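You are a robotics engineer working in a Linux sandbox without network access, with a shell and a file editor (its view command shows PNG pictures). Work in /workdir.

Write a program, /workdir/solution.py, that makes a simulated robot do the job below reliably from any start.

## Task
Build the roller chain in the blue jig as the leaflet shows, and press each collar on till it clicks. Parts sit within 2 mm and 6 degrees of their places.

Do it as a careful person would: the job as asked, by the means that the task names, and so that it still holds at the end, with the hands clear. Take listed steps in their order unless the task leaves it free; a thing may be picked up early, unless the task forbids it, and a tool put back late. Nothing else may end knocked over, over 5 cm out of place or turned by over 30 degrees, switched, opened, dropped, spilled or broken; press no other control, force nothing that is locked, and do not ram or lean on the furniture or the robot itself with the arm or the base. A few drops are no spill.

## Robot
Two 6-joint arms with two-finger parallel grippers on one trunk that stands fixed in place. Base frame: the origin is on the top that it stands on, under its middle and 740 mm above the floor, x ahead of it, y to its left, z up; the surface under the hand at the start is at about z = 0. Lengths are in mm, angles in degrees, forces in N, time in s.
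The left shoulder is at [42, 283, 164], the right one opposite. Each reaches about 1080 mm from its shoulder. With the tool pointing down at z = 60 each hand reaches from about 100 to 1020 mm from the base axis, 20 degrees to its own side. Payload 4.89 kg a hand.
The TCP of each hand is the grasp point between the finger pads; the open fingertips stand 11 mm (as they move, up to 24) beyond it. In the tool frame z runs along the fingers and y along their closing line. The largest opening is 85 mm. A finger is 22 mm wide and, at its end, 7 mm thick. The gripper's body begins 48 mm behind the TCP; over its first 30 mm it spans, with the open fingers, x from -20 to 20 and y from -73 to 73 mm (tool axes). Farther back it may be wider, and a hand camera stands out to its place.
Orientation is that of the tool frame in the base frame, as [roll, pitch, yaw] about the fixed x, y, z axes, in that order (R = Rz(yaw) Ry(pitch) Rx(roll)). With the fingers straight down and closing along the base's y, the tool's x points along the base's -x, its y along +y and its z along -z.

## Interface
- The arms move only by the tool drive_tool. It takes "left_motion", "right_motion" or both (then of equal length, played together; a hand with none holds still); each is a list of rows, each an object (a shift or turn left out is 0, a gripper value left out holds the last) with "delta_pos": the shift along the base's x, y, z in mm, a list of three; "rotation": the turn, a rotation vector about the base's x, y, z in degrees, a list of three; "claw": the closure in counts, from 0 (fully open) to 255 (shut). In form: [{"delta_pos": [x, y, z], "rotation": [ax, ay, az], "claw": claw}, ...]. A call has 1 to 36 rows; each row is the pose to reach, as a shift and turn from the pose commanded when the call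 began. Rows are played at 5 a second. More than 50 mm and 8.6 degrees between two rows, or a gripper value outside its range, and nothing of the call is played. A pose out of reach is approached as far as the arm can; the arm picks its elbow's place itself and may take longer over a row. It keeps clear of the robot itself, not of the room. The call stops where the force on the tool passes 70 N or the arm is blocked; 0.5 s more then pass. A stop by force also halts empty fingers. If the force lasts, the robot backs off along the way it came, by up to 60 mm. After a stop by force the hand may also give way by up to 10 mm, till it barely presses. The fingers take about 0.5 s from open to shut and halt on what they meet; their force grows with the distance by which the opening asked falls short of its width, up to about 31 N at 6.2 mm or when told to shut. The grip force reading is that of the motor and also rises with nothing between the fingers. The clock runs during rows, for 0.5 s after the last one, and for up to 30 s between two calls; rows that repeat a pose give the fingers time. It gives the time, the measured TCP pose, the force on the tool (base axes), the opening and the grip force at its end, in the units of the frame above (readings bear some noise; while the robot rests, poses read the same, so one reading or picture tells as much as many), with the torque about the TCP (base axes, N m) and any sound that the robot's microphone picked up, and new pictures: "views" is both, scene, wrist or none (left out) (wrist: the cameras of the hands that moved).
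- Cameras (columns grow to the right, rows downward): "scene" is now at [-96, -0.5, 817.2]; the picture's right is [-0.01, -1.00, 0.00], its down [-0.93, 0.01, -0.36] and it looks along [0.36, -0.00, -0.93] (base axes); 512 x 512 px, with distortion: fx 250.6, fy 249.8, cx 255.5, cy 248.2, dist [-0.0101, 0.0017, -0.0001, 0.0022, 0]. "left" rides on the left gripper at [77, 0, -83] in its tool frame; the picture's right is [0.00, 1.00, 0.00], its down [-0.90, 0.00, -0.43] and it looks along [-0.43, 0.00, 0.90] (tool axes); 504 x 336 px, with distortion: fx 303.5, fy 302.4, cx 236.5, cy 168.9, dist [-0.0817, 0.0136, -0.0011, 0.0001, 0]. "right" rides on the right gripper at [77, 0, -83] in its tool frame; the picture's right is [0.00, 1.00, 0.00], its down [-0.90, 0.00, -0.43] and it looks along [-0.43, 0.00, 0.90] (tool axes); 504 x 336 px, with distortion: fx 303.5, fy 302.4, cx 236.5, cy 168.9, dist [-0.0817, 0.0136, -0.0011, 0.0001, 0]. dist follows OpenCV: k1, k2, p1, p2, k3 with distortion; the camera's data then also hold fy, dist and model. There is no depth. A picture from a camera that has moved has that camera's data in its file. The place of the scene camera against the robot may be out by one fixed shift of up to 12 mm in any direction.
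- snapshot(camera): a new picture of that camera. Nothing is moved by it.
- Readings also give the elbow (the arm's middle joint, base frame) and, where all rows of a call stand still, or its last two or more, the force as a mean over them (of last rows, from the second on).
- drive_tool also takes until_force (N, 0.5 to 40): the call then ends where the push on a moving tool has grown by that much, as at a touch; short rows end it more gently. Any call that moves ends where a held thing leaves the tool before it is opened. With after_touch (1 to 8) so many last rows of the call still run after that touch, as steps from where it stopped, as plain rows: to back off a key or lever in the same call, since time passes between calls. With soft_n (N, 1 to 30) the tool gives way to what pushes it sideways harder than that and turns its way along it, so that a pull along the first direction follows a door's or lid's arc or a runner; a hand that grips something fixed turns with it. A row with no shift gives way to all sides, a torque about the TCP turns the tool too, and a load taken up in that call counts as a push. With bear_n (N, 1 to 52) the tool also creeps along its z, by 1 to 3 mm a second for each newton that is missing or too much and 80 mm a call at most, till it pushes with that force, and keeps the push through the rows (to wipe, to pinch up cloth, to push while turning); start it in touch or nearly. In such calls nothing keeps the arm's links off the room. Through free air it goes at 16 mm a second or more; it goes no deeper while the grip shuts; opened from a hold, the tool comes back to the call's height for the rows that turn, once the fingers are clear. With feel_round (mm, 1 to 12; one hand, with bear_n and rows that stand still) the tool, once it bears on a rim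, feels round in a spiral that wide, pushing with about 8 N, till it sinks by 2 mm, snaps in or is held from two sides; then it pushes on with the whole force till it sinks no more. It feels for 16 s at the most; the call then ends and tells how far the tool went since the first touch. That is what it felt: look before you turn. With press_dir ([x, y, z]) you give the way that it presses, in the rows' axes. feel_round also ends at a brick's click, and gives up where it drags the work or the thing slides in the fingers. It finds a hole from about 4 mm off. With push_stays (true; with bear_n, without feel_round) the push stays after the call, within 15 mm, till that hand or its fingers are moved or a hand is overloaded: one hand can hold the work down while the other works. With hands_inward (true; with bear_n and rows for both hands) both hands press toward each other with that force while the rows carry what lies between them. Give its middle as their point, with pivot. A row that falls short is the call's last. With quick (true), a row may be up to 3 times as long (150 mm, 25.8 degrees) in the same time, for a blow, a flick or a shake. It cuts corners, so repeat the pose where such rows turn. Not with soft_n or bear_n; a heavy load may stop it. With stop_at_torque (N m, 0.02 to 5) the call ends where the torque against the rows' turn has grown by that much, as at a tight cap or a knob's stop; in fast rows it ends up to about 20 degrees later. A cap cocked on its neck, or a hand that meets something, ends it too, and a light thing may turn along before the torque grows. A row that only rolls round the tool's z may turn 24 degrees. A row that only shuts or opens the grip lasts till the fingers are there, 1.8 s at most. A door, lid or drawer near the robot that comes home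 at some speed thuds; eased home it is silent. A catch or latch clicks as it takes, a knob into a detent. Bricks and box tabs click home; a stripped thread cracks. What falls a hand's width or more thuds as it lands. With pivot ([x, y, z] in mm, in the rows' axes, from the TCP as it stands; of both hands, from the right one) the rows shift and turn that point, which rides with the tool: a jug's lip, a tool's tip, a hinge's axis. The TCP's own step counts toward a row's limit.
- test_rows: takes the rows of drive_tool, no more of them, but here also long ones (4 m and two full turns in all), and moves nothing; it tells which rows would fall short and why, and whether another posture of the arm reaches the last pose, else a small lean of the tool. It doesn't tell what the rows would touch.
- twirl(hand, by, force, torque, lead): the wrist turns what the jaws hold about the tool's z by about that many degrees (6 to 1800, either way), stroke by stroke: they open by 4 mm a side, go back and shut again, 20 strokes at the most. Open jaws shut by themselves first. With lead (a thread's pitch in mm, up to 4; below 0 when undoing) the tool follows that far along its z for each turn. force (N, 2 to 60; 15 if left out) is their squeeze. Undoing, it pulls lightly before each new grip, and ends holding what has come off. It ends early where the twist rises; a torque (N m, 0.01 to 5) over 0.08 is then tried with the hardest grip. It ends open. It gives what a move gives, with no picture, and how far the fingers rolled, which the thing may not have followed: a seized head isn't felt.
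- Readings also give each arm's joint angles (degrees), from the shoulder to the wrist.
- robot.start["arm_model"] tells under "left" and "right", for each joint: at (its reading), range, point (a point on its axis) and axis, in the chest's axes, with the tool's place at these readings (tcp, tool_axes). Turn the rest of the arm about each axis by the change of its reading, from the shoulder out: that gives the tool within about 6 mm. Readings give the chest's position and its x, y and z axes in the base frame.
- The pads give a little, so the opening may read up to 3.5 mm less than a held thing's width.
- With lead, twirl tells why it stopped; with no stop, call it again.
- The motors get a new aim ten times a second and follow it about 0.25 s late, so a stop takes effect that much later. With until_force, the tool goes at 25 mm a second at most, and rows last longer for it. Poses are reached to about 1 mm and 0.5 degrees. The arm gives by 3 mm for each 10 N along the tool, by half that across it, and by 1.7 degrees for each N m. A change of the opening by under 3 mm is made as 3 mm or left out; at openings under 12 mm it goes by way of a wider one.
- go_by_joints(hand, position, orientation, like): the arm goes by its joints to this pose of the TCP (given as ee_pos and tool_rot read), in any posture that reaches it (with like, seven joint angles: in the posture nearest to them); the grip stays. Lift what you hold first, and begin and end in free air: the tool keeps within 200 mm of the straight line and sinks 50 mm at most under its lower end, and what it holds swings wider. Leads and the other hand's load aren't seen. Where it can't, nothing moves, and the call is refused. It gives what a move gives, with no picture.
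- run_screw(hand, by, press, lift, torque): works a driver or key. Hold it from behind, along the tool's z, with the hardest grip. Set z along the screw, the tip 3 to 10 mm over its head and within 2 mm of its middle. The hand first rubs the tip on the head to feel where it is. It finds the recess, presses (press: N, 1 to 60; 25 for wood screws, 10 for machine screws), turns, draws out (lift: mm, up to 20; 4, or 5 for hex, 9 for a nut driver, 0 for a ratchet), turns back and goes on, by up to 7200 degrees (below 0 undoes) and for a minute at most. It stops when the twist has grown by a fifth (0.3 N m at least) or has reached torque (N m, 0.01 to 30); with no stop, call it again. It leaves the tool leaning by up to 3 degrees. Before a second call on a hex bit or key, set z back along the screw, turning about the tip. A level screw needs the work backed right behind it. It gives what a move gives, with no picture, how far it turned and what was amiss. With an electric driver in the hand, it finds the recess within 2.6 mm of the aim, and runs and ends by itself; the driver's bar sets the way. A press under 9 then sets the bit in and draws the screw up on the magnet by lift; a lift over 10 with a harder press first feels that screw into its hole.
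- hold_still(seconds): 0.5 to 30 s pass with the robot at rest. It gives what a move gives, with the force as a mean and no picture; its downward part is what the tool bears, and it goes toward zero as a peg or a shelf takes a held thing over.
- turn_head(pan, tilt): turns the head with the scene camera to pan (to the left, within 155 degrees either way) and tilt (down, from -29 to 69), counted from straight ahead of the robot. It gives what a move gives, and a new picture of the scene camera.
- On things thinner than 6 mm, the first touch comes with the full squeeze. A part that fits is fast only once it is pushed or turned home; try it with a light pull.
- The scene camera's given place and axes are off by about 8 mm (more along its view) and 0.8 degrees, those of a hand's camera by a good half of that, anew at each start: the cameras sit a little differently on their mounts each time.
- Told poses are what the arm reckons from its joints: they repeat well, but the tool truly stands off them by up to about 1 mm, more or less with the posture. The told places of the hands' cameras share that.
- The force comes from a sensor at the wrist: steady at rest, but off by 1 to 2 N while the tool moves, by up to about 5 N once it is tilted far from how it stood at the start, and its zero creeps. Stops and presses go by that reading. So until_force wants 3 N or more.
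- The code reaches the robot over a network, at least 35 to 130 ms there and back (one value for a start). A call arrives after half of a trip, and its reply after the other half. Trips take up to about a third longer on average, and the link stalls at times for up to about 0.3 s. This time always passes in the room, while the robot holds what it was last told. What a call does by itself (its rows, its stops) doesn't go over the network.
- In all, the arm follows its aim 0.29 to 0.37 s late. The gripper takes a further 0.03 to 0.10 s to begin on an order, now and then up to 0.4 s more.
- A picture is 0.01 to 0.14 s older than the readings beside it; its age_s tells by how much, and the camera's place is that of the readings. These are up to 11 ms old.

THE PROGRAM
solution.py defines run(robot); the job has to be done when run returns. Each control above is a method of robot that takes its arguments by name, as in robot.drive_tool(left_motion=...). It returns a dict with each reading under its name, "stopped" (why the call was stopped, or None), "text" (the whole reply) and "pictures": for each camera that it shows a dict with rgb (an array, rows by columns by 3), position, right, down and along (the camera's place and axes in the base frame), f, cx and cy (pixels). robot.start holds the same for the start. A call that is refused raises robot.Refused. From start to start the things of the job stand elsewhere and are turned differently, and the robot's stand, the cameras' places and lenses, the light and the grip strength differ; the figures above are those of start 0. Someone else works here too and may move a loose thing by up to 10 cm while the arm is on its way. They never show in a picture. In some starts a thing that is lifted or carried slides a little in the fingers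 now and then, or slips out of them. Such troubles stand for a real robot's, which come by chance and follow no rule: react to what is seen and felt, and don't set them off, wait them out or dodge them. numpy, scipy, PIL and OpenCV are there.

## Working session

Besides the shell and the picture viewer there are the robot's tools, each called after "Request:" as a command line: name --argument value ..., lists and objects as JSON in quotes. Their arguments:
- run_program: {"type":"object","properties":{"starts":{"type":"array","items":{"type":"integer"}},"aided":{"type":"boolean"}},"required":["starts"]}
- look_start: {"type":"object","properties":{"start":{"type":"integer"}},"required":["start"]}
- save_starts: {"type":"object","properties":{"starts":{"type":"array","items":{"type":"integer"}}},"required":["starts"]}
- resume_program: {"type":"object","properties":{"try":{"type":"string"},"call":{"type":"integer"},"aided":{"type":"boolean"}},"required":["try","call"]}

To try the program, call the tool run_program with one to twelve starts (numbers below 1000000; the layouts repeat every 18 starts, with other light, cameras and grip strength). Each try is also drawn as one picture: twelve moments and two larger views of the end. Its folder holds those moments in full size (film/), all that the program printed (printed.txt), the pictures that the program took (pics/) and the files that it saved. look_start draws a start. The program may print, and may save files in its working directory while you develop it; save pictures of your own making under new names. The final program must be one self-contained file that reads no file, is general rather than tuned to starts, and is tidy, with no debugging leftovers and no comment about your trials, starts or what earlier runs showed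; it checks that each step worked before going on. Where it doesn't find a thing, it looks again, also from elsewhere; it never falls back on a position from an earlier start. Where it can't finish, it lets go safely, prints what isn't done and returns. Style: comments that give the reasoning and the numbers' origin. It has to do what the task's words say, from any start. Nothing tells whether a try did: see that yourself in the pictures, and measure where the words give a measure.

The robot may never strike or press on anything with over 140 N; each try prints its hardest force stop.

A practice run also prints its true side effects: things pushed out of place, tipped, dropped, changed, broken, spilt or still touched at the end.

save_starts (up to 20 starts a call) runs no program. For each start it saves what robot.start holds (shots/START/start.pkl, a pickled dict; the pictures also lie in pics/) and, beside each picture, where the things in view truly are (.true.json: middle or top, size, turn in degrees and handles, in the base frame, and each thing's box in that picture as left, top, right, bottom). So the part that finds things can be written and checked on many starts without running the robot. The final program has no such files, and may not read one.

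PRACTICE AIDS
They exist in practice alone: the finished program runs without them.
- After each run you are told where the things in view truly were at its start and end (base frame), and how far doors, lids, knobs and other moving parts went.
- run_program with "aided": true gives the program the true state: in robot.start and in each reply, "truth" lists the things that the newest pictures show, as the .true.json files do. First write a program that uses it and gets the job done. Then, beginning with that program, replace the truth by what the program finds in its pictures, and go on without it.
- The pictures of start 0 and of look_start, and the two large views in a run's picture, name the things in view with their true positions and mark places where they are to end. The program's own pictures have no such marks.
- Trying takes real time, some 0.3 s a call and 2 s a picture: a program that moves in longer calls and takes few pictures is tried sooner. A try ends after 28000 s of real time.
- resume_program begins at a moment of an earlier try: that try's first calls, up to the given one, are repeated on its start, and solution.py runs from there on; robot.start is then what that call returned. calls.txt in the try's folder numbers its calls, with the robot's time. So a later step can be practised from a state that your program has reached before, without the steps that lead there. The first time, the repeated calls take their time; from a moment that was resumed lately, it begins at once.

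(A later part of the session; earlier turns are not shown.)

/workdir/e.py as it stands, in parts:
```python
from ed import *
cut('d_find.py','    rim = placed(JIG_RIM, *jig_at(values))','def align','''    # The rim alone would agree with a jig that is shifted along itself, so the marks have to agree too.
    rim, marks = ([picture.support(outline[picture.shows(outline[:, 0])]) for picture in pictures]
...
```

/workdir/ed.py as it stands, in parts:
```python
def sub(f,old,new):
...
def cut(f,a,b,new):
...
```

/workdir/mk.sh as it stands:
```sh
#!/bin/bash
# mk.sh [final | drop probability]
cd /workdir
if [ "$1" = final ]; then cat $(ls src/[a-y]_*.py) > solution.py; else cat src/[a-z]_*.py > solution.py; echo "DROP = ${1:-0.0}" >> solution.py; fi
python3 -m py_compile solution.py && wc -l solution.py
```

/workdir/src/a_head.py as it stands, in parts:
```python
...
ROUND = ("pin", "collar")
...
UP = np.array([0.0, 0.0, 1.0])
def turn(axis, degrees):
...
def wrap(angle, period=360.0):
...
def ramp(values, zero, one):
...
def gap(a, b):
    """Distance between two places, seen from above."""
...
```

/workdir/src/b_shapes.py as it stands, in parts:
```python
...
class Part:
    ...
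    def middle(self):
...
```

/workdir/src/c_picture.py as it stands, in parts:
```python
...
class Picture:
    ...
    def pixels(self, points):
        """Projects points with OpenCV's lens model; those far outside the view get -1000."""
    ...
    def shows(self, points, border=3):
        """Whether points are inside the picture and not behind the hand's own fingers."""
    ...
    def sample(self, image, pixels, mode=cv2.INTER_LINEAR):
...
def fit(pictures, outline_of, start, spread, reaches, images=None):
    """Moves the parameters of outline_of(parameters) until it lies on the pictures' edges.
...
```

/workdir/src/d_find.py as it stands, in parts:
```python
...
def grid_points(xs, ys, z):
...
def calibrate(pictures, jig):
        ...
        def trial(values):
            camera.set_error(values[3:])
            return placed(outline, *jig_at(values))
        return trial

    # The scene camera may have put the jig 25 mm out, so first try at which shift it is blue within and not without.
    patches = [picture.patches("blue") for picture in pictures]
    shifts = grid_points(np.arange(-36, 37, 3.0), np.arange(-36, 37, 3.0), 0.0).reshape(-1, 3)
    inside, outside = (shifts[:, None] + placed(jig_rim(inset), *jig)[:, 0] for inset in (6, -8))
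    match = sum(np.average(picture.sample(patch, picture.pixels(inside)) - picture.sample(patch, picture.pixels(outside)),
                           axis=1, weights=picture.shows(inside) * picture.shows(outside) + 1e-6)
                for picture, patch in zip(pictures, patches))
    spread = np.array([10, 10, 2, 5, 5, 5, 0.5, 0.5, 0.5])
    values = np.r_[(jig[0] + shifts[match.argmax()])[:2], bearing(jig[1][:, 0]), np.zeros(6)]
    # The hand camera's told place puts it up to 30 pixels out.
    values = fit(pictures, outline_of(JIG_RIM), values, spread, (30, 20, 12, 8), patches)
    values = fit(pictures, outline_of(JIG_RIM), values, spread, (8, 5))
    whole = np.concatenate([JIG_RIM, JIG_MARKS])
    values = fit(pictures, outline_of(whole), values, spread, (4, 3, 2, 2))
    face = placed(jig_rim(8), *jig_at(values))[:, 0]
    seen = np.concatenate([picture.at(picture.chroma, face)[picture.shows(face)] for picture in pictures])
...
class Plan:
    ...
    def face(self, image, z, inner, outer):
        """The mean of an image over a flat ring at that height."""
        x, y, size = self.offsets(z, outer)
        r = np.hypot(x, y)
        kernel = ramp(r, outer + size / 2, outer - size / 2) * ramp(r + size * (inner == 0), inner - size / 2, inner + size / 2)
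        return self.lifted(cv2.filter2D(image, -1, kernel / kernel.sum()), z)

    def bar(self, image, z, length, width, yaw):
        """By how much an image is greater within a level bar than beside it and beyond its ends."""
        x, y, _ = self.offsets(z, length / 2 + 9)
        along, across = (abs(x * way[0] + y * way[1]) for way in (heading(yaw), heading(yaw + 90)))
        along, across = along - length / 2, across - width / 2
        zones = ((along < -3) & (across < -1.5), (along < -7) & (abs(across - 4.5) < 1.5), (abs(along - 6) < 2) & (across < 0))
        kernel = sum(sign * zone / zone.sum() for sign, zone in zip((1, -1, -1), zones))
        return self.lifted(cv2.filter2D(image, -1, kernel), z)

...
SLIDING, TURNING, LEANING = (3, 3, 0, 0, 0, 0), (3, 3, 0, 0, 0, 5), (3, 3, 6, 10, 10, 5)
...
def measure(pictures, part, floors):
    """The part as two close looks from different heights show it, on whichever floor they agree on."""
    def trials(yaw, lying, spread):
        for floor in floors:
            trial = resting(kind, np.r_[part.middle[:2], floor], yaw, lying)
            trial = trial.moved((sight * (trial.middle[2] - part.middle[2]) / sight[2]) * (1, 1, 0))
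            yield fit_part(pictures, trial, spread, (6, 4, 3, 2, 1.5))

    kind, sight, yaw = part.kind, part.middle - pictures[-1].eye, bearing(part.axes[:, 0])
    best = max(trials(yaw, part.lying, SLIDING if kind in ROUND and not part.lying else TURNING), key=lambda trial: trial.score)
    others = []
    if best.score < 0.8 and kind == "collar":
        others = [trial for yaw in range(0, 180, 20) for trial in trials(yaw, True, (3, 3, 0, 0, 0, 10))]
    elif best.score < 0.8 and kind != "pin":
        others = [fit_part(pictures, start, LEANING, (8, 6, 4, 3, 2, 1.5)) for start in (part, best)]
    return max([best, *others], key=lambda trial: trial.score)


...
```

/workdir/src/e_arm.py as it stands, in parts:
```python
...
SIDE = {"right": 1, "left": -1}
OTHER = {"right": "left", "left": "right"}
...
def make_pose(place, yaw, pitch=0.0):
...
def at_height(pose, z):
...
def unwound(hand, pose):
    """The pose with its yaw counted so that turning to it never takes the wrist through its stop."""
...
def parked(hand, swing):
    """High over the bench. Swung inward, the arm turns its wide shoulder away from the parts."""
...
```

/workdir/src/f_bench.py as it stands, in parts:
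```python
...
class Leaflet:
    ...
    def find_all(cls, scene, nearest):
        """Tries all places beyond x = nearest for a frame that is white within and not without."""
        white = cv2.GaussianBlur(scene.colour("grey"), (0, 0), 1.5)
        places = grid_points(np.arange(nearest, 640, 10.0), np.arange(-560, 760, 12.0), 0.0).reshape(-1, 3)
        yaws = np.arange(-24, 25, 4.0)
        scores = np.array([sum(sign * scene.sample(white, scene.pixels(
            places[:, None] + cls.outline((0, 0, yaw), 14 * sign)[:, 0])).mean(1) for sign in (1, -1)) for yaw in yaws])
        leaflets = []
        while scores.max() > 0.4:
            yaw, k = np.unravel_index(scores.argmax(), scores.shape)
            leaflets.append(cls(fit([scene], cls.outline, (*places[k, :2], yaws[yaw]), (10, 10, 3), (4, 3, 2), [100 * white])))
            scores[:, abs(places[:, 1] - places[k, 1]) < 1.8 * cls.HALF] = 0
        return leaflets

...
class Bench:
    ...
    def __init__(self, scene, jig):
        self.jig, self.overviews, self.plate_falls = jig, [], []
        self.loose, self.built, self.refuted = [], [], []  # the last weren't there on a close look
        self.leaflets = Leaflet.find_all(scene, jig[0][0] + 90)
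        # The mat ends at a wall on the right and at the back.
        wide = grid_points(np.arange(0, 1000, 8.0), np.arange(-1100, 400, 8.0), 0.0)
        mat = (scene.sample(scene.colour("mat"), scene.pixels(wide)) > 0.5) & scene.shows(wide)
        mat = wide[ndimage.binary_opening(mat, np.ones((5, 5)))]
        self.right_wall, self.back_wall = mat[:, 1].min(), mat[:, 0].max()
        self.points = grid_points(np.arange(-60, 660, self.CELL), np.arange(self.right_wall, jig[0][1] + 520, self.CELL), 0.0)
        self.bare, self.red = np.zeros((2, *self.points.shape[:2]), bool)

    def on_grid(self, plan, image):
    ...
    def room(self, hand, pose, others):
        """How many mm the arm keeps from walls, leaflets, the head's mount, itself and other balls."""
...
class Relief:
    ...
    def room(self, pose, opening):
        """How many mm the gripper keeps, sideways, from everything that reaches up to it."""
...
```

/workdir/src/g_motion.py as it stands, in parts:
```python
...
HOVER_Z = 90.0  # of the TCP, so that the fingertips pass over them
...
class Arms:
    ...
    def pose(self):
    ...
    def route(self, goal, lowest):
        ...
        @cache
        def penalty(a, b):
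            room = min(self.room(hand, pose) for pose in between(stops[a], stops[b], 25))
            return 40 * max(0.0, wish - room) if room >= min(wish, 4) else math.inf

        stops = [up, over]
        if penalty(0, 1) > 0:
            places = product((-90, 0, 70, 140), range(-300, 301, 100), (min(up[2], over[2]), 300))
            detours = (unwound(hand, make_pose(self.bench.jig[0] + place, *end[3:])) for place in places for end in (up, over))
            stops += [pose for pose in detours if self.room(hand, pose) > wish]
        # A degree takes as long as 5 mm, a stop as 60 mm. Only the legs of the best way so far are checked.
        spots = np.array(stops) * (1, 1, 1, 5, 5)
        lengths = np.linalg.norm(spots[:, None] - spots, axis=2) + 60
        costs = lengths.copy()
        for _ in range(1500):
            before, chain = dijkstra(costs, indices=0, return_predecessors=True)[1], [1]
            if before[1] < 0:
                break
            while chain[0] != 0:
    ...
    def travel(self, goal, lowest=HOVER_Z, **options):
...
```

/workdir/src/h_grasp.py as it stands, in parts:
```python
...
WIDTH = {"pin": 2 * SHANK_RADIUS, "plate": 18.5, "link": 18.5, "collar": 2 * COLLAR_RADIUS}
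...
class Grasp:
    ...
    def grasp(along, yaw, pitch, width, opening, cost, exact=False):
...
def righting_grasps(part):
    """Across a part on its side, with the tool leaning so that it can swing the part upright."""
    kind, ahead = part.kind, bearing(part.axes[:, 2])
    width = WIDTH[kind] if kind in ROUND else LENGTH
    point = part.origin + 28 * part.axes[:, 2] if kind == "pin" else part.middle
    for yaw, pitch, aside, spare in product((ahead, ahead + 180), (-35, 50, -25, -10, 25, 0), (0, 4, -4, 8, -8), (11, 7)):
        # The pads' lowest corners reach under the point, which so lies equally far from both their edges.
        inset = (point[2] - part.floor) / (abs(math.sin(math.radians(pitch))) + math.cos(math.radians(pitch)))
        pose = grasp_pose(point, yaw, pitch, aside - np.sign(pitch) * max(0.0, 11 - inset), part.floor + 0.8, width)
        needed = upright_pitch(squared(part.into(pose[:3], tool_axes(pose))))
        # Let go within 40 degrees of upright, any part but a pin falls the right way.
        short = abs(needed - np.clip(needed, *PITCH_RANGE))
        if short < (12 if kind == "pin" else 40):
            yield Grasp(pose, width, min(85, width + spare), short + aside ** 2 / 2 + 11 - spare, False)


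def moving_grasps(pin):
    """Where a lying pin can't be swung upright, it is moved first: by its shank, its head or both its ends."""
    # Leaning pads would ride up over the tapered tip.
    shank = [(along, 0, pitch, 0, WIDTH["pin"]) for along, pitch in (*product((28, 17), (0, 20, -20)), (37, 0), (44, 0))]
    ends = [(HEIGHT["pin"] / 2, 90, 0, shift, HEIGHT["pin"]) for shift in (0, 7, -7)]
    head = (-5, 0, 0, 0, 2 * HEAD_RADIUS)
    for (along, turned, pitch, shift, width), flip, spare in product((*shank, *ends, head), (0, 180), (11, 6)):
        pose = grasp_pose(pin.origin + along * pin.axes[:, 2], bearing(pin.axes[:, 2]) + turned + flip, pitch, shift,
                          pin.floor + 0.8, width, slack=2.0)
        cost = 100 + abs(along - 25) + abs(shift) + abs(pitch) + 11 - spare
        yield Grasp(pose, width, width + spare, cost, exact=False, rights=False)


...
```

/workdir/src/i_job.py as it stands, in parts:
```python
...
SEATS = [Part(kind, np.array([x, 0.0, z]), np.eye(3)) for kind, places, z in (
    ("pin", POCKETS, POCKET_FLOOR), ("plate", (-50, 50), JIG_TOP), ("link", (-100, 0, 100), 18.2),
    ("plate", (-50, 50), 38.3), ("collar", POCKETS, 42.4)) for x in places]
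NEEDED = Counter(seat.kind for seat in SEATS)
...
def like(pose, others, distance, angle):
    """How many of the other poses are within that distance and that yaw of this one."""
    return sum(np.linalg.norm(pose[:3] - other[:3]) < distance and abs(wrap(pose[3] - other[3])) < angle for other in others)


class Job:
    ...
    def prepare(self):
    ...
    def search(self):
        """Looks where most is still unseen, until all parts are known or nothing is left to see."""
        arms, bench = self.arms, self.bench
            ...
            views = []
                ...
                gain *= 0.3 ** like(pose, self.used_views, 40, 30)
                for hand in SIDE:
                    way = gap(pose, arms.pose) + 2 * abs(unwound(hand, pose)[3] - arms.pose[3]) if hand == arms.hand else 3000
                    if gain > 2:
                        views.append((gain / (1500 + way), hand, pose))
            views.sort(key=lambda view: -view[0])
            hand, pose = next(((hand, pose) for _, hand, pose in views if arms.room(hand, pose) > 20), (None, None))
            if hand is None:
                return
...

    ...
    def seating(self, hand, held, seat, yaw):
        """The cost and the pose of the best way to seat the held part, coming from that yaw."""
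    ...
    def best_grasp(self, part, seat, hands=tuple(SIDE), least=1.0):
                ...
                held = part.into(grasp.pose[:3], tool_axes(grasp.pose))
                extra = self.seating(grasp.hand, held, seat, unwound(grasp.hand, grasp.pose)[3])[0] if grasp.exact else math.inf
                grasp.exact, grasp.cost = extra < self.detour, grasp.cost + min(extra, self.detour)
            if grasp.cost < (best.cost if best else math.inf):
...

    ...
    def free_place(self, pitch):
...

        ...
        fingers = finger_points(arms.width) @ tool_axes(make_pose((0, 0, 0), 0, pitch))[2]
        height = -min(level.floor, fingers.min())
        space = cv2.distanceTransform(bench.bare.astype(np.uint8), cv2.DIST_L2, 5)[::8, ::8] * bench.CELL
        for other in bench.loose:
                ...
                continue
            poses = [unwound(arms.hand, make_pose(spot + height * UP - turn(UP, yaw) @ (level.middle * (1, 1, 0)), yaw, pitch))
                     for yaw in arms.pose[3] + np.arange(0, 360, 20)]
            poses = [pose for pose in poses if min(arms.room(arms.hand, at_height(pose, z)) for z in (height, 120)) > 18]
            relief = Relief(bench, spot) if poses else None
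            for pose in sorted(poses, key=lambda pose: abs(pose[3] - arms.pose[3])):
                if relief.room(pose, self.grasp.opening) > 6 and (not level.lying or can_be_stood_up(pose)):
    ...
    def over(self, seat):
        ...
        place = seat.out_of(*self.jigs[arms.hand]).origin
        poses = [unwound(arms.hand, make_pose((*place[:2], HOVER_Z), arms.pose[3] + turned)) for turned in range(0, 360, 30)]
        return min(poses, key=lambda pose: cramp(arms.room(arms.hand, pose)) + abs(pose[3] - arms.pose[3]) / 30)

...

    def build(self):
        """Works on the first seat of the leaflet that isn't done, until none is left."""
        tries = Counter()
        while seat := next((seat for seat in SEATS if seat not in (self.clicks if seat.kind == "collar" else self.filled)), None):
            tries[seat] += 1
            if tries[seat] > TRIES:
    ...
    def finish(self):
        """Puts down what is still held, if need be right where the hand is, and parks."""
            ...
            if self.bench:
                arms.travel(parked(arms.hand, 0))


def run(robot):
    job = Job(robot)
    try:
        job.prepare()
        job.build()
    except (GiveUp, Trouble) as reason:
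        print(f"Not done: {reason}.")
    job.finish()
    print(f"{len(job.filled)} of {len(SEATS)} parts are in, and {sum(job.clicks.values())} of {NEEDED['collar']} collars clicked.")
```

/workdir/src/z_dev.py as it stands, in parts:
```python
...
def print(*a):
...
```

```bash
cd /workdir && python3 - <<'E'
from ed import *
sub('d_find.py','''    match = sum(np.average(picture.sample(patch, picture.pixels(inside)) - picture.sample(patch, picture.pixels(outside)),
                           axis=1, weights=picture.shows(inside) * picture.shows(outside) + 1e-6)
                for picture, patch in zip(pictures, patches))
''','''    match = 0.0
    for picture, patch in zip(pictures, patches):
        contrast = picture.sample(patch, picture.pixels(inside)) - picture.sample(patch, picture.pixels(outside))
        match += np.average(contrast, axis=1, weights=picture.shows(inside) * picture.shows(outside) + 1e-6)
''')
sub('d_find.py','''        kernel = ramp(r, outer + size / 2, outer - size / 2) * ramp(r + size * (inner == 0), inner - size / 2, inner + size / 2)
''','''        kernel = ramp(outer - r, -size / 2, size / 2) * (ramp(r - inner, -size / 2, size / 2) if inner else 1)
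''')
sub('d_find.py','''        zones = ((along < -3) & (across < -1.5), (along < -7) & (abs(across - 4.5) < 1.5), (abs(along - 6) < 2) & (across < 0))
        kernel = sum(sign * zone / zone.sum() for sign, zone in zip((1, -1, -1), zones))
''','''        within = (along < -3) & (across < -1.5)
        beside = (along < -7) & (abs(across - 4.5) < 1.5)
        beyond = (abs(along - 6) < 2) & (across < 0)
        kernel = within / within.sum() - beside / beside.sum() - beyond / beyond.sum()
''')
sub('d_find.py','''    best = max(trials(yaw, part.lying, SLIDING if kind in ROUND and not part.lying else TURNING), key=lambda trial: trial.score)
''','''    spread = SLIDING if kind in ROUND and not part.lying else TURNING
    best = max(trials(yaw, part.lying, spread), key=lambda trial: trial.score)
''')
sub('f_bench.py','''            leaflets.append(cls(fit([scene], cls.outline, (*places[k, :2], yaws[yaw]), (10, 10, 3), (4, 3, 2), [100 * white])))
''','''            guess = (*places[k, :2], yaws[yaw])
            leaflets.append(cls(fit([scene], cls.outline, guess, (10, 10, 3), (4, 3, 2), [100 * white])))
''')
sub('f_bench.py','''        self.points = grid_points(np.arange(-60, 660, self.CELL), np.arange(self.right_wall, jig[0][1] + 520, self.CELL), 0.0)
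''','''        self.points = grid_points(np.arange(-60, 660, self.CELL),
                                  np.arange(self.right_wall, jig[0][1] + 520, self.CELL), 0.0)
''')
sub('g_motion.py','''            detours = (unwound(hand, make_pose(self.bench.jig[0] + place, *end[3:])) for place in places for end in (up, over))
''','''            detours = (unwound(hand, make_pose(self.bench.jig[0] + place, *end[3:]))
                       for place, end in product(places, (up, over)))
''')
sub('h_grasp.py','''    for yaw, pitch, aside, spare in product((ahead, ahead + 180), (-35, 50, -25, -10, 25, 0), (0, 4, -4, 8, -8), (11, 7)):
''','''    pitches, asides = (-35, 50, -25, -10, 25, 0), (0, 4, -4, 8, -8)
    for yaw, pitch, aside, spare in product((ahead, ahead + 180), pitches, asides, (11, 7)):
''')
sub('h_grasp.py','''    shank = [(along, 0, pitch, 0, WIDTH["pin"]) for along, pitch in (*product((28, 17), (0, 20, -20)), (37, 0), (44, 0))]
''','''    holds = (*product((28, 17), (0, 20, -20)), (37, 0), (44, 0))
    shank = [(along, 0, pitch, 0, WIDTH["pin"]) for along, pitch in holds]
''')
sub('i_job.py','''    return sum(np.linalg.norm(pose[:3] - other[:3]) < distance and abs(wrap(pose[3] - other[3])) < angle for other in others)
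''','''    return sum(np.linalg.norm(pose[:3] - other[:3]) < distance and abs(wrap(pose[3] - other[3])) < angle
               for other in others)
''')
sub('i_job.py','''                for hand in SIDE:
                    way = gap(pose, arms.pose) + 2 * abs(unwound(hand, pose)[3] - arms.pose[3]) if hand == arms.hand else 3000
                    if gain > 2:
                        views.append((gain / (1500 + way), hand, pose))
''','''                if gain > 2:
                    # In mm of travel, a look takes as long as 1500 and a change of hands as 3000.
                    way = gap(pose, arms.pose) + 2 * abs(unwound(arms.hand, pose)[3] - arms.pose[3])
                    views += [(gain / (1500 + way), arms.hand, pose), (gain / (1500 + 3000), OTHER[arms.hand], pose)]
''')
sub('i_job.py','''                extra = self.seating(grasp.hand, held, seat, unwound(grasp.hand, grasp.pose)[3])[0] if grasp.exact else math.inf
''','''                yaw = unwound(grasp.hand, grasp.pose)[3]
                extra = self.seating(grasp.hand, held, seat, yaw)[0] if grasp.exact else math.inf
''')
sub('i_job.py','''            poses = [unwound(arms.hand, make_pose(spot + height * UP - turn(UP, yaw) @ (level.middle * (1, 1, 0)), yaw, pitch))
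                     for yaw in arms.pose[3] + np.arange(0, 360, 20)]
            poses = [pose for pose in poses if min(arms.room(arms.hand, at_height(pose, z)) for z in (height, 120)) > 18]
''','''            poses = [unwound(arms.hand, make_pose(spot + turn(UP, yaw) @ offset, yaw, pitch))
                     for yaw in arms.pose[3] + np.arange(0, 360, 20)]
            poses = [pose for pose in poses if min(arms.room(arms.hand, at_height(pose, z)) for z in (height, 120)) > 18]
''')
sub('i_job.py','''            poses = [pose for pose in poses if min(arms.room(arms.hand, at_height(pose, z)) for z in (height, 120)) > 18]
''','''            poses = [pose for pose in poses if all(arms.room(arms.hand, each) > 18 for each in (pose, at_height(pose, 120)))]
''')
sub('i_job.py','''            poses = [pose for pose in poses if all(arms.room(arms.hand, each) > 18 for each in (pose, at_height(pose, 120)))]
''','''            poses = [pose for pose in poses
                     if min(arms.room(arms.hand, pose), arms.room(arms.hand, at_height(pose, 120))) > 18]
''')
sub('i_job.py','''        height = -min(level.floor, fingers.min())
''','''        offset = -np.r_[level.middle[:2], min(level.floor, fingers.min())]
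''')
sub('i_job.py','''        poses = [unwound(arms.hand, make_pose((*place[:2], HOVER_Z), arms.pose[3] + turned)) for turned in range(0, 360, 30)]
''','''        poses = [unwound(arms.hand, make_pose((*place[:2], HOVER_Z), yaw))
                 for yaw in arms.pose[3] + np.arange(0, 360, 30)]
''')
sub('i_job.py','''        while seat := next((seat for seat in SEATS if seat not in (self.clicks if seat.kind == "collar" else self.filled)), None):
''','''        while seat := self.next_seat():
''')
sub('i_job.py','''    def build(self):
''','''    def next_seat(self):
        return next((seat for seat in SEATS if seat not in (self.clicks if seat.kind == "collar" else self.filled)), None)

    def build(self):
''')
sub('i_job.py','''        return next((seat for seat in SEATS if seat not in (self.clicks if seat.kind == "collar" else self.filled)), None)
''','''        done = {kind: self.clicks if kind == "collar" else self.filled for kind in NEEDED}
        return next((seat for seat in SEATS if seat not in done[seat.kind]), None)
''')
cut('i_job.py','def run(robot):',None,'''def run(robot):
    job = Job(robot)
    try:
        job.prepare()
        job.build()
    except (GiveUp, Trouble, robot.Refused) as reason:
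        print(f"Giving up, as {reason}.")
    finally:
        job.finish()
    print(job.report())
''')
sub('i_job.py','''                arms.travel(parked(arms.hand, 0))

''','''                arms.travel(parked(arms.hand, 0))

    def report(self):
        missing = Counter(seat.kind for seat in SEATS if seat not in self.filled)
        silent = sum(seat.kind == "collar" and not self.clicks.get(seat) for seat in self.filled)
        faults = [f"{count} {kind}(s) not put in" for kind, count in missing.items()]
        faults += [f"{silent} collar(s) not heard to click"] if silent else []
        return f"Not done: {', '.join(faults)}." if faults else "The chain is built, and every collar clicked."

''')
E
./mk.sh final && awk 'length>120 {print FILENAME": "FNR": "length}' src/[a-y]_*.py; python3 t41.py 2>&1 | tail -15; cat sm.sh
```

```text
1913 solution.py
Traceback (most recent call last):
  File "/workdir/t41.py", line 4, in <module>
    runs=sorted(r.split('/')[-1] for r in glob.glob('runs/*') if int(r[5:8]) in (15,16,17,30,31))[int(sys.argv[1])::int(sys.argv[2])]
                                                                                                      ~~~~~~~~^^^
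IndexError: list index out of range
#!/bin/bash
# sm.sh NNN: troubles of each run of a batch
for r in runs/$1_*; do echo "$(basename $r): $(grep -h '^PRINT' $r/log.txt | sed -E 's/PRINT Trying again, as (the )?//; s/PRINT //; s/ parts are in, and/ in,/; s/ collars clicked//' | sort | uniq -c | sed -E 's/^ +//' | tr '\n' ';') aside $(grep -c 'set_aside () -> ' $r/log.txt)"; done
```

```bash
cd /workdir && ./mk.sh 0 && timeout 500 python3 t41.py 0 8 2>&1 | tail -15
```

```text
1998 solution.py
015_start36 scene err [ 4. -8.] 0.0 | r5 0.00 a0.96 c8 | r5 0.00 a0.96 c8 | l5 0.00 a0.97 c8 | l5 0.01 a0.97 c8
015_start51 scene err [-7. 14.] 0.1 | r5 0.00 a0.97 c6 | r5 0.00 a0.97 c6 | l5 0.00 a0.96 c2 | l5 0.00 a0.96 c2
017_start59 scene err [ 2. -1.] -0.0 | r5 0.00 a0.91 c3 | r5 0.00 a0.91 c3 | l5 0.00 a0.85 c9 | l5 0.00 a0.85 c9
030_start73 scene err [3. 3.] 0.1 | r5 0.00 a0.97 c7 | r5 0.00 a0.97 c7 | l5 0.00 a0.93 c5 | l5 0.00 a0.94 c5
030_start81 scene err [9. 3.] 0.7 | r5 0.01 a0.91 c6 | r5 0.00 a0.91 c6 | l5 0.00 a0.92 c15 | l5 0.01 a0.93 c15
031_start85 scene err [ 12. -10.] 0.0 | r5 0.00 a0.91 c5 | r5 0.00 a0.92 c5 | l5 0.01 a0.95 c4 | l5 0.01 a0.95 c4
```

Request:
run_program --starts '[103,120,121,122,123,124,125,126,127,128,129,130]' --aided true

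```text
start 103: the program ran to its end; ended at 2037 s after 561 calls; force stops 0; side effects: none; picture: runs/032_start103/film.png
truly, at the start (base frame, mm): chain pin middle [252.0, 275.0, 22.0], turned -16.0 degrees; outer plate middle [209.0, -299.0, 18.0], turned -76.0 degrees; outer plate middle [251.0, -288.0, 18.0], turned -76.0 degrees; chain pin middle [402.0, 198.0, 22.0], turned -9.0 degrees; outer plate middle [294.0, -277.0, 18.0], turned -76.0 degrees; chain pin middle [46.0, 235.0, 22.0], turned -53.0 degrees; outer plate middle [336.0, -266.0, 18.0], turned -76.0 degrees; roller link middle [138.0, -29.0, 10.0], turned 177.0 degrees; roller link middle [339.0, -60.0, 10.0], turned -30.0 degrees; roller link middle [109.0, -119.0, 10.0], turned 166.0 degrees; leaflet middle [514.0, -123.0, 133.0], turned -88.0 degrees; leaflet middle [579.0, 520.0, 133.0], turned -90.0 degrees; sanding pad middle [325.0, 385.0, 13.0]; case lid middle [325.0, 505.0, 17.0], turned -90.0 degrees; plate rest middle [272.0, -282.0, 8.0], turned -76.0 degrees; dish middle [218.0, 390.0, 8.0], turned -90.0 degrees
truly, at the end (base frame, mm): outer plate middle [216.0, 9.0, 40.0], turned -90.0 degrees; chain pin middle [215.0, -115.0, 32.0], turned 144.0 degrees; outer plate middle [215.0, -91.0, 40.0], turned -90.0 degrees; chain pin middle [215.0, -65.0, 32.0], turned -10.0 degrees; outer plate middle [215.0, -90.0, 16.0], turned -90.0 degrees; outer plate middle [215.0, 10.0, 16.0], turned -90.0 degrees; roller link middle [215.0, 60.0, 28.0], turned -90.0 degrees; roller link middle [215.0, -140.0, 28.0], turned -90.0 degrees; roller link middle [215.0, -41.0, 28.0], turned 90.0 degrees; collar middle [215.0, -16.0, 47.0], turned -36.0 degrees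; collar middle [215.0, -65.0, 47.0], turned 7.0 degrees; collar middle [205.0, 129.0, 5.0], turned 139.0 degrees; collar middle [215.0, -115.0, 47.0], turned -19.0 degrees
#559 Giving up, as dev limit.
#561 Not done: 1 collar(s) not put in.
time 2037.1 calls 561

start 120: the program ran to its end; ended at 708 s after 271 calls; force stops 0; side effects: none; picture: runs/032_start120/film.png
truly, at the start (base frame, mm): chain pin middle [322.0, -120.0, 22.0], turned -129.0 degrees; chain pin middle [415.0, 125.0, 22.0], turned -79.0 degrees; outer plate middle [207.0, -303.0, 18.0], turned -100.0 degrees; outer plate middle [251.0, -310.0, 18.0], turned -100.0 degrees; outer plate middle [294.0, -317.0, 18.0], turned -100.0 degrees; roller link middle [162.0, -25.0, 10.0], turned 16.0 degrees; roller link middle [392.0, -188.0, 10.0], turned 98.0 degrees; roller link middle [198.0, 62.0, 10.0], turned -173.0 degrees; collar middle [377.0, -92.0, 5.0], turned -106.0 degrees; leaflet middle [575.0, -91.0, 133.0], turned -85.0 degrees; plate rest middle [229.0, -306.0, 8.0], turned -100.0 degrees; white pin board middle [315.0, 155.0, 9.0], turned -90.0 degrees
truly, at the end (base frame, mm): chain pin middle [265.0, -115.0, 32.0], turned -129.0 degrees; outer plate middle [265.0, -40.0, 40.0], turned -90.0 degrees; chain pin middle [265.0, -15.0, 32.0], turned -79.0 degrees; outer plate middle [265.0, -140.0, 40.0], turned -90.0 degrees; chain pin middle [265.0, -165.0, 32.0], turned 54.0 degrees; outer plate middle [265.0, -40.0, 16.0], turned -90.0 degrees; chain pin middle [265.0, -65.0, 32.0], turned 22.0 degrees; outer plate middle [265.0, -140.0, 16.0], turned -90.0 degrees; roller link middle [265.0, 10.0, 28.0], turned 91.0 degrees; roller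 link middle [265.0, -90.0, 28.0], turned 90.0 degrees; roller link middle [265.0, -190.0, 28.0], turned -90.0 degrees; collar middle [265.0, -15.0, 47.0], turned 178.0 degrees; collar middle [265.0, -165.0, 47.0], turned 66.0 degrees; collar middle [265.0, -115.0, 47.0], turned -89.0 degrees; collar middle [265.0, -65.0, 47.0], turned -106.0 degrees
#271 The chain is built, and every collar clicked.
time 708.2 calls 271

start 121: the program ran to its end; ended at 820 s after 272 calls; force stops 0; side effects: none; picture: runs/032_start121/film.png
truly, at the start (base frame, mm): outer plate middle [209.0, -299.0, 18.0], turned -76.0 degrees; outer plate middle [251.0, -288.0, 18.0], turned -76.0 degrees; outer plate middle [294.0, -277.0, 18.0], turned -76.0 degrees; outer plate middle [336.0, -266.0, 18.0], turned -76.0 degrees; roller link middle [138.0, -29.0, 10.0], turned 177.0 degrees; roller link middle [339.0, -60.0, 10.0], turned -30.0 degrees; roller link middle [109.0, -119.0, 10.0], turned 166.0 degrees; leaflet middle [579.0, 520.0, 133.0], turned -90.0 degrees; leaflet middle [512.0, -124.0, 133.0], turned -88.0 degrees; sanding pad middle [325.0, 385.0, 13.0]; case lid middle [325.0, 505.0, 17.0], turned -90.0 degrees; dish middle [218.0, 390.0, 8.0], turned -90.0 degrees
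truly, at the end (base frame, mm): chain pin middle [215.0, 35.0, 32.0], turned -16.0 degrees; outer plate middle [215.0, -90.0, 40.0], turned -90.0 degrees; chain pin middle [215.0, -65.0, 32.0], turned 97.0 degrees; outer plate middle [215.0, 10.0, 40.0], turned -90.0 degrees; chain pin middle [215.0, -115.0, 32.0], turned -6.0 degrees; outer plate middle [215.0, -90.0, 16.0], turned -90.0 degrees; chain pin middle [215.0, -15.0, 32.0], turned -52.0 degrees; outer plate middle [215.0, 10.0, 16.0], turned -90.0 degrees; roller link middle [215.0, 60.0, 28.0], turned -90.0 degrees; roller link middle [215.0, -140.0, 28.0], turned -90.0 degrees; roller link middle [215.0, -40.0, 28.0], turned -90.0 degrees; collar middle [215.0, 35.0, 47.0], turned 25.0 degrees; collar middle [215.0, -15.0, 47.0], turned -7.0 degrees; collar middle [215.0, -65.0, 47.0], turned 86.0 degrees; collar middle [215.0, -115.0, 47.0], turned -19.0 degrees
#272 The chain is built, and every collar clicked.
time 820.3 calls 272

start 122: the program ran to its end; ended at 673 s after 240 calls; force stops 0; side effects: none; picture: runs/032_start122/film.png
truly, at the start (base frame, mm): chain pin middle [415.0, 249.0, 22.0], turned 116.0 degrees; outer plate middle [189.0, -304.0, 18.0], turned -100.0 degrees; outer plate middle [232.0, -312.0, 18.0], turned -100.0 degrees; outer plate middle [275.0, -320.0, 18.0], turned -100.0 degrees; roller link middle [364.0, -193.0, 10.0], turned -118.0 degrees; roller link middle [362.0, -75.0, 10.0], turned 157.0 degrees; roller link middle [515.0, -308.0, 10.0], turned -178.0 degrees; leaflet middle [571.0, 18.0, 133.0], turned -81.0 degrees; white pin board middle [315.0, 205.0, 9.0], turned -90.0 degrees; plate rest middle [211.0, -308.0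, 8.0], turned -100.0 degrees; sanding pad middle [375.0, 385.0, 13.0]; leaflet middle [629.0, 520.0, 133.0], turned -90.0 degrees
truly, at the end (base frame, mm): outer plate middle [266.0, 9.0, 40.0], turned -90.0 degrees; chain pin middle [265.0, -65.0, 32.0], turned 117.0 degrees; outer plate middle [265.0, -91.0, 40.0], turned -90.0 degrees; chain pin middle [265.0, -15.0, 32.0], turned -72.0 degrees; outer plate middle [265.0, 10.0, 16.0], turned -90.0 degrees; chain pin middle [265.0, 35.0, 32.0], turned -101.0 degrees; outer plate middle [265.0, -90.0, 16.0], turned -90.0 degrees; roller link middle [265.0, 60.0, 28.0], turned -89.0 degrees; roller link middle [265.0, -140.0, 28.0], turned 90.0 degrees; roller link middle [265.0, -41.0, 28.0], turned -90.0 degrees; collar middle [265.0, -65.0, 47.0], turned -14.0 degrees; collar middle [265.0, -15.0, 47.0], turned -162.0 degrees; collar middle [265.0, -115.0, 47.0], turned 166.0 degrees; collar middle [266.0, 35.0, 47.0], turned -45.0 degrees
#240 The chain is built, and every collar clicked.
time 672.8 calls 240

start 123: the program ran to its end; ended at 656 s after 237 calls; force stops 0; side effects: none; picture: runs/032_start123/film.png
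truly, at the start (base frame, mm): chain pin middle [354.0, -27.0, 22.0], turned 25.0 degrees; outer plate middle [219.0, -353.0, 18.0], turned -124.0 degrees; outer plate middle [255.0, -378.0, 18.0], turned -124.0 degrees; chain pin middle [368.0, 79.0, 22.0], turned -41.0 degrees; outer plate middle [292.0, -402.0, 18.0], turned -124.0 degrees; outer plate middle [328.0, -427.0, 18.0], turned -124.0 degrees; roller link middle [341.0, -189.0, 10.0], turned 92.0 degrees; roller link middle [405.0, -145.0, 10.0], turned -111.0 degrees; roller link middle [151.0, -203.0, 10.0], turned -2.0 degrees; collar middle [407.0, -67.0, 5.0], turned -132.0 degrees; collar middle [359.0, -61.0, 5.0], turned -99.0 degrees; leaflet middle [564.0, -8.0, 133.0], turned -92.0 degrees; plate rest middle [274.0, -390.0, 8.0], turned -124.0 degrees; white pin board middle [315.0, 155.0, 9.0], turned -90.0 degrees; sanding pad middle [375.0, 335.0, 13.0]
truly, at the end (base frame, mm): chain pin middle [265.0, -165.0, 32.0], turned 26.0 degrees; outer plate middle [265.0, -41.0, 40.0], turned -90.0 degrees; chain pin middle [265.0, -115.0, 32.0], turned -58.0 degrees; outer plate middle [265.0, -40.0, 16.0], turned -90.0 degrees; chain pin middle [265.0, -15.0, 32.0], turned -41.0 degrees; outer plate middle [265.0, -140.0, 40.0], turned -90.0 degrees; chain pin middle [265.0, -65.0, 32.0], turned -55.0 degrees; outer plate middle [265.0, -140.0, 16.0], turned -90.0 degrees; roller link middle [265.0, 10.0, 28.0], turned 91.0 degrees; roller link middle [265.0, -91.0, 28.0], turned -90.0 degrees; roller link middle [265.0, -190.0, 28.0], turned -90.0 degrees; collar middle [265.0, -65.0, 47.0], turned -133.0 degrees; collar middle [265.0, -165.0, 47.0], turned 117.0 degrees; collar middle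 [266.0, -16.0, 47.0], turned 100.0 degrees; collar middle [265.0, -115.0, 47.0], turned -99.0 degrees
#237 The chain is built, and every collar clicked.
time 656.0 calls 237

start 124: the program ran to its end; ended at 579 s after 216 calls; force stops 0; side effects: none; picture: runs/032_start124/film.png
truly, at the start (base frame, mm): outer plate middle [258.0, -365.0, 18.0], turned -61.0 degrees; outer plate middle [296.0, -344.0, 18.0], turned -61.0 degrees; outer plate middle [335.0, -322.0, 18.0], turned -61.0 degrees; outer plate middle [373.0, -301.0, 18.0], turned -61.0 degrees; roller link middle [158.0, -200.0, 10.0], turned 40.0 degrees; roller link middle [177.0, -105.0, 10.0], turned -63.0 degrees; roller link middle [473.0, -333.0, 10.0], turned -125.0 degrees; leaflet middle [559.0, -13.0, 133.0], turned -90.0 degrees; plate rest middle [316.0, -333.0, 8.0], turned -61.0 degrees; white pin board middle [315.0, 205.0, 9.0], turned -90.0 degrees
truly, at the end (base frame, mm): outer plate middle [265.0, -91.0, 40.0], turned -90.0 degrees; outer plate middle [265.0, 9.0, 40.0], turned -90.0 degrees; outer plate middle [265.0, 10.0, 16.0], turned -90.0 degrees; chain pin middle [265.0, 35.0, 32.0], turned -19.0 degrees; outer plate middle [265.0, -90.0, 16.0], turned -90.0 degrees; roller link middle [265.0, -41.0, 28.0], turned 90.0 degrees; roller link middle [265.0, 60.0, 28.0], turned -89.0 degrees; roller link middle [265.0, -140.0, 28.0], turned -91.0 degrees; collar middle [265.0, -15.0, 47.0], turned -89.0 degrees; collar middle [265.0, -115.0, 47.0], turned 67.0 degrees; collar middle [265.0, 34.0, 47.0], turned 66.0 degrees; collar middle [265.0, -65.0, 47.0], turned 36.0 degrees
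#216 The chain is built, and every collar clicked.
time 579.4 calls 216

start 125: the program ran to its end; ended at 631 s after 233 calls; force stops 0; side effects: none; picture: runs/032_start125/film.png
truly, at the start (base frame, mm): chain pin middle [423.0, 180.0, 22.0], turned -98.0 degrees; outer plate middle [218.0, -297.0, 18.0], turned -70.0 degrees; chain pin middle [176.0, 151.0, 22.0], turned 109.0 degrees; outer plate middle [259.0, -282.0, 18.0], turned -70.0 degrees; chain pin middle [162.0, -64.0, 22.0], turned -90.0 degrees; outer plate middle [300.0, -267.0, 18.0], turned -70.0 degrees; chain pin middle [393.0, -39.0, 22.0], turned 8.0 degrees; outer plate middle [341.0, -251.0, 18.0], turned -70.0 degrees; roller link middle [99.0, 172.0, 10.0], turned 58.0 degrees; roller link middle [358.0, -129.0, 10.0], turned -59.0 degrees; roller link middle [407.0, -406.0, 10.0], turned -18.0 degrees; collar middle [298.0, 239.0, 17.0], turned 113.0 degrees; collar middle [154.0, -6.0, 5.0], turned 11.0 degrees; collar middle [243.0, 219.0, 17.0], turned -104.0 degrees; leaflet middle [553.0, -63.0, 133.0], turned -94.0 degrees; white pin board middle [315.0, 205.0, 9.0], turned -90.0 degrees
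truly, at the end (base frame, mm): outer plate middle [266.0, -90.0, 16.0], turned -90.0 degrees; outer plate middle [265.0, 10.0, 16.0], turned -90.0 degrees; chain pin middle [266.0, 35.0, 32.0], turned -90.0 degrees; outer plate middle [265.0, -90.0, 40.0], turned -90.0 degrees; outer plate middle [266.0, 10.0, 40.0], turned -90.0 degrees; roller link middle [265.0, -140.0, 28.0], turned 89.0 degrees; roller link middle [266.0, -40.0, 28.0], turned -90.0 degrees; roller link middle [265.0, 60.0, 28.0], turned -89.0 degrees; collar middle [265.0, -115.0, 47.0], turned -133.0 degrees; collar middle [265.0, -15.0, 47.0], turned 111.0 degrees; collar middle [265.0, -65.0, 47.0], turned 12.0 degrees; collar middle [266.0, 35.0, 47.0], turned -104.0 degrees
#233 The chain is built, and every collar clicked.
time 631.0 calls 233

start 126: the program ran to its end; ended at 551 s after 209 calls; force stops 0; side effects: none; picture: runs/032_start126/film.png
truly, at the start (base frame, mm): chain pin middle [56.0, 125.0, 22.0], turned -150.0 degrees; outer plate middle [273.0, -297.0, 18.0], turned -77.0 degrees; chain pin middle [357.0, -19.0, 22.0], turned -155.0 degrees; outer plate middle [316.0, -287.0, 18.0], turned -77.0 degrees; chain pin middle [429.0, 165.0, 22.0], turned 30.0 degrees; outer plate middle [359.0, -277.0, 18.0], turned -77.0 degrees; chain pin middle [338.0, -141.0, 22.0], turned 100.0 degrees; outer plate middle [402.0, -267.0, 18.0], turned -77.0 degrees; roller link middle [162.0, -185.0, 10.0], turned -51.0 degrees; roller link middle [182.0, -3.0, 10.0], turned -48.0 degrees; roller link middle [51.0, -227.0, 10.0], turned -54.0 degrees; collar middle [402.0, -65.0, 5.0], turned -98.0 degrees; collar middle [237.0, 144.0, 5.0],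 turned 3.0 degrees; collar middle [177.0, 165.0, 5.0], turned 46.0 degrees; leaflet middle [629.0, 520.0, 133.0], turned -90.0 degrees; plate rest middle [338.0, -282.0, 8.0], turned -77.0 degrees
truly, at the end (base frame, mm): outer plate middle [266.0, 10.0, 40.0], turned -90.0 degrees; chain pin middle [265.0, 35.0, 32.0], turned -154.0 degrees; outer plate middle [265.0, -90.0, 40.0], turned -90.0 degrees; chain pin middle [265.0, -15.0, 32.0], turned 31.0 degrees; outer plate middle [265.0, 10.0, 16.0], turned -90.0 degrees; chain pin middle [265.0, -65.0, 32.0], turned 101.0 degrees; outer plate middle [265.0, -90.0, 16.0], turned -90.0 degrees; roller link middle [266.0, -40.0, 28.0], turned -90.0 degrees; roller link middle [265.0, -140.0, 28.0], turned -90.0 degrees; roller link middle [265.0, 60.0, 28.0], turned -90.0 degrees; collar middle [265.0, -65.0, 47.0], turned -99.0 degrees; collar middle [265.0, 35.0, 47.0], turned 132.0 degrees; collar middle [265.0, -115.0, 47.0], turned 3.0 degrees; collar middle [265.0, -15.0, 47.0], turned 46.0 degrees
#209 The chain is built, and every collar clicked.
time 551.1 calls 209

start 127: the program ran to its end; ended at 659 s after 235 calls; force stops 0; side effects: none; picture: runs/032_start127/film.png
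truly, at the start (base frame, mm): outer plate middle [225.0, -306.0, 18.0], turned -82.0 degrees; outer plate middle [269.0, -300.0, 18.0], turned -82.0 degrees; outer plate middle [312.0, -294.0, 18.0], turned -82.0 degrees; outer plate middle [356.0, -289.0, 18.0], turned -82.0 degrees; roller link middle [69.0, 134.0, 10.0], turned -57.0 degrees; roller link middle [496.0, 211.0, 10.0], turned -26.0 degrees; roller link middle [386.0, 91.0, 10.0], turned 122.0 degrees; leaflet middle [553.0, -61.0, 133.0], turned -88.0 degrees; leaflet middle [629.0, 520.0, 133.0], turned -90.0 degrees; plate rest middle [290.0, -297.0, 8.0], turned -82.0 degrees; sanding pad middle [375.0, 385.0, 13.0]; white pin board middle [315.0, 205.0, 9.0], turned -90.0 degrees; case lid middle [375.0, 505.0, 17.0], turned -90.0 degrees
truly, at the end (base frame, mm): chain pin middle [265.0, 35.0, 32.0], turned -158.0 degrees; outer plate middle [266.0, 10.0, 40.0], turned -90.0 degrees; outer plate middle [265.0, -90.0, 16.0], turned -90.0 degrees; chain pin middle [265.0, -65.0, 32.0], turned -45.0 degrees; outer plate middle [265.0, 10.0, 16.0], turned -90.0 degrees; chain pin middle [265.0, -15.0, 32.0], turned 40.0 degrees; outer plate middle [265.0, -91.0, 40.0], turned -90.0 degrees; roller link middle [265.0, -41.0, 28.0], turned -90.0 degrees; roller link middle [265.0, 60.0, 28.0], turned -90.0 degrees; roller link middle [265.0, -140.0, 28.0], turned 90.0 degrees; collar middle [265.0, 35.0, 47.0], turned 120.0 degrees; collar middle [265.0, -65.0, 47.0], turned -127.0 degrees; collar middle [265.0, -15.0, 47.0], turned -51.0 degrees; collar middle [265.0, -115.0, 47.0], turned 75.0 degrees
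#235 The chain is built, and every collar clicked.
time 658.9 calls 235

start 128: the program ran to its end; ended at 1077 s after 393 calls; force stops 0; side effects: none; picture: runs/032_start128/film.png
truly, at the start (base frame, mm): chain pin middle [333.0, 9.0, 22.0], turned 26.0 degrees; chain pin middle [413.0, -40.0, 22.0], turned -116.0 degrees; outer plate middle [209.0, -301.0, 18.0], turned -99.0 degrees; chain pin middle [390.0, 24.0, 22.0], turned 27.0 degrees; outer plate middle [252.0, -308.0, 18.0], turned -99.0 degrees; chain pin middle [135.0, 48.0, 22.0], turned -142.0 degrees; outer plate middle [295.0, -315.0, 18.0], turned -99.0 degrees; roller link middle [120.0, -22.0, 10.0], turned 5.0 degrees; roller link middle [456.0, -293.0, 10.0], turned -169.0 degrees; roller link middle [328.0, -171.0, 10.0], turned 169.0 degrees; collar middle [200.0, 95.0, 5.0], turned -69.0 degrees; collar middle [197.0, -27.0, 5.0], turned 122.0 degrees; collar middle [344.0, 131.0, 5.0], turned -10.0 degrees; collar middle [499.0, 212.0, 5.0], turned 99.0 degrees; leaflet middle [539.0, -40.0, 133.0], turned -90.0 degrees; plate rest middle [230.0, -305.0, 8.0], turned -99.0 degrees
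truly, at the end (base frame, mm): chain pin middle [265.0, -115.0, 32.0], turned 26.0 degrees; outer plate middle [217.0, -258.0, 15.0], turned 173.0 degrees; outer plate middle [265.0, -90.0, 40.0], turned -90.0 degrees; outer plate middle [265.0, 10.0, 16.0], turned -90.0 degrees; outer plate middle [265.0, -90.0, 16.0], turned -90.0 degrees; roller link middle [265.0, -40.0, 28.0], turned 90.0 degrees; roller link middle [265.0, 60.0, 28.0], turned -90.0 degrees; roller link middle [265.0, -140.0, 28.0], turned 90.0 degrees; collar middle [200.0, 95.0, 5.0], turned -69.0 degrees; collar middle [197.0, -27.0, 5.0], turned 122.0 degrees; collar middle [344.0, 131.0, 5.0], turned -10.0 degrees; collar middle [499.0, 212.0, 5.0], turned 99.0 degrees
#391 Giving up, as a plate couldn't be put in.
#393 Not done: 1 plate(s) not put in, 4 collar(s) not put in.
time 1077.4 calls 393

start 129: the program ran to its end; ended at 634 s after 234 calls; force stops 0; side effects: none; picture: runs/032_start129/film.png
truly, at the start (base frame, mm): chain pin middle [491.0, 52.0, 22.0], turned 0.0 degrees; outer plate middle [258.0, -380.0, 18.0], turned -90.0 degrees; chain pin middle [387.0, -198.0, 22.0], turned -119.0 degrees; outer plate middle [302.0, -380.0, 18.0], turned -90.0 degrees; outer plate middle [346.0, -380.0, 18.0], turned -90.0 degrees; roller link middle [383.0, -95.0, 10.0], turned -53.0 degrees; roller link middle [176.0, -251.0, 10.0], turned 45.0 degrees; roller link middle [363.0, -5.0, 10.0], turned -1.0 degrees; leaflet middle [564.0, -195.0, 133.0], turned -81.0 degrees; white pin board middle [315.0, 105.0, 9.0], turned -90.0 degrees; sanding pad middle [375.0, 285.0, 13.0]; leaflet middle [629.0, 420.0, 133.0], turned -90.0 degrees
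truly, at the end (base frame, mm): chain pin middle [265.0, -65.0, 32.0], turned 15.0 degrees; outer plate middle [266.0, -90.0, 40.0], turned -90.0 degrees; outer plate middle [265.0, -190.0, 40.0], turned -90.0 degrees; chain pin middle [265.0, -165.0, 32.0], turned -119.0 degrees; outer plate middle [265.0, -90.0, 16.0], turned -90.0 degrees; chain pin middle [265.0, -115.0, 32.0], turned -92.0 degrees; outer plate middle [265.0, -190.0, 16.0], turned -90.0 degrees; roller link middle [265.0, -240.0, 28.0], turned -90.0 degrees; roller link middle [265.0, -140.0, 28.0], turned 90.0 degrees; roller link middle [265.0, -40.0, 28.0], turned -90.0 degrees; collar middle [265.0, -165.0, 47.0], turned 82.0 degrees; collar middle [265.0, -115.0, 47.0], turned -48.0 degrees; collar middle [265.0, -65.0, 47.0], turned -117.0 degrees; collar middle [265.0, -215.0, 47.0], turned 72.0 degrees
#234 The chain is built, and every collar clicked.
time 634.4 calls 234

start 130: the program ran to its end; ended at 914 s after 297 calls; force stops 0; side effects: none; picture: runs/032_start130/film.png
truly, at the start (base frame, mm): chain pin middle [345.0, 269.0, 22.0], turned -55.0 degrees; chain pin middle [156.0, 258.0, 22.0], turned 76.0 degrees; outer plate middle [202.0, -290.0, 18.0], turned -92.0 degrees; chain pin middle [481.0, 217.0, 22.0], turned -33.0 degrees; outer plate middle [246.0, -291.0, 18.0], turned -92.0 degrees; outer plate middle [290.0, -292.0, 18.0], turned -92.0 degrees; roller link middle [97.0, -109.0, 10.0], turned 96.0 degrees; roller link middle [370.0, -39.0, 10.0], turned 175.0 degrees; roller link middle [467.0, -382.0, 10.0], turned -70.0 degrees; leaflet middle [572.0, -95.0, 133.0], turned -100.0 degrees; leaflet middle [628.0, 520.0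, 133.0], turned -90.0 degrees; sanding pad middle [375.0, 385.0, 13.0]; white pin board middle [315.0, 205.0, 9.0], turned -90.0 degrees
truly, at the end (base frame, mm): outer plate middle [122.0, -289.0, 2.0], turned -88.0 degrees; outer plate middle [265.0, -90.0, 40.0], turned -90.0 degrees; outer plate middle [265.0, 10.0, 16.0], turned -90.0 degrees; outer plate middle [265.0, -90.0, 16.0], turned -90.0 degrees; roller link middle [265.0, -40.0, 28.0], turned 90.0 degrees; roller link middle [265.0, -140.0, 28.0], turned 90.0 degrees; roller link middle [265.0, 60.0, 28.0], turned -90.0 degrees; collar middle [202.0, 170.0, 5.0], turned -153.0 degrees; collar middle [174.0, -89.0, 5.0], turned -38.0 degrees; collar middle [211.0, 115.0, 5.0], turned -18.0 degrees; collar middle [130.0, -11.0, 5.0], turned 152.0 degrees
#294 Giving up, as a plate couldn't be put in.
#297 Not done: 1 plate(s) not put in, 4 collar(s) not put in.
time 913.6 calls 297
```

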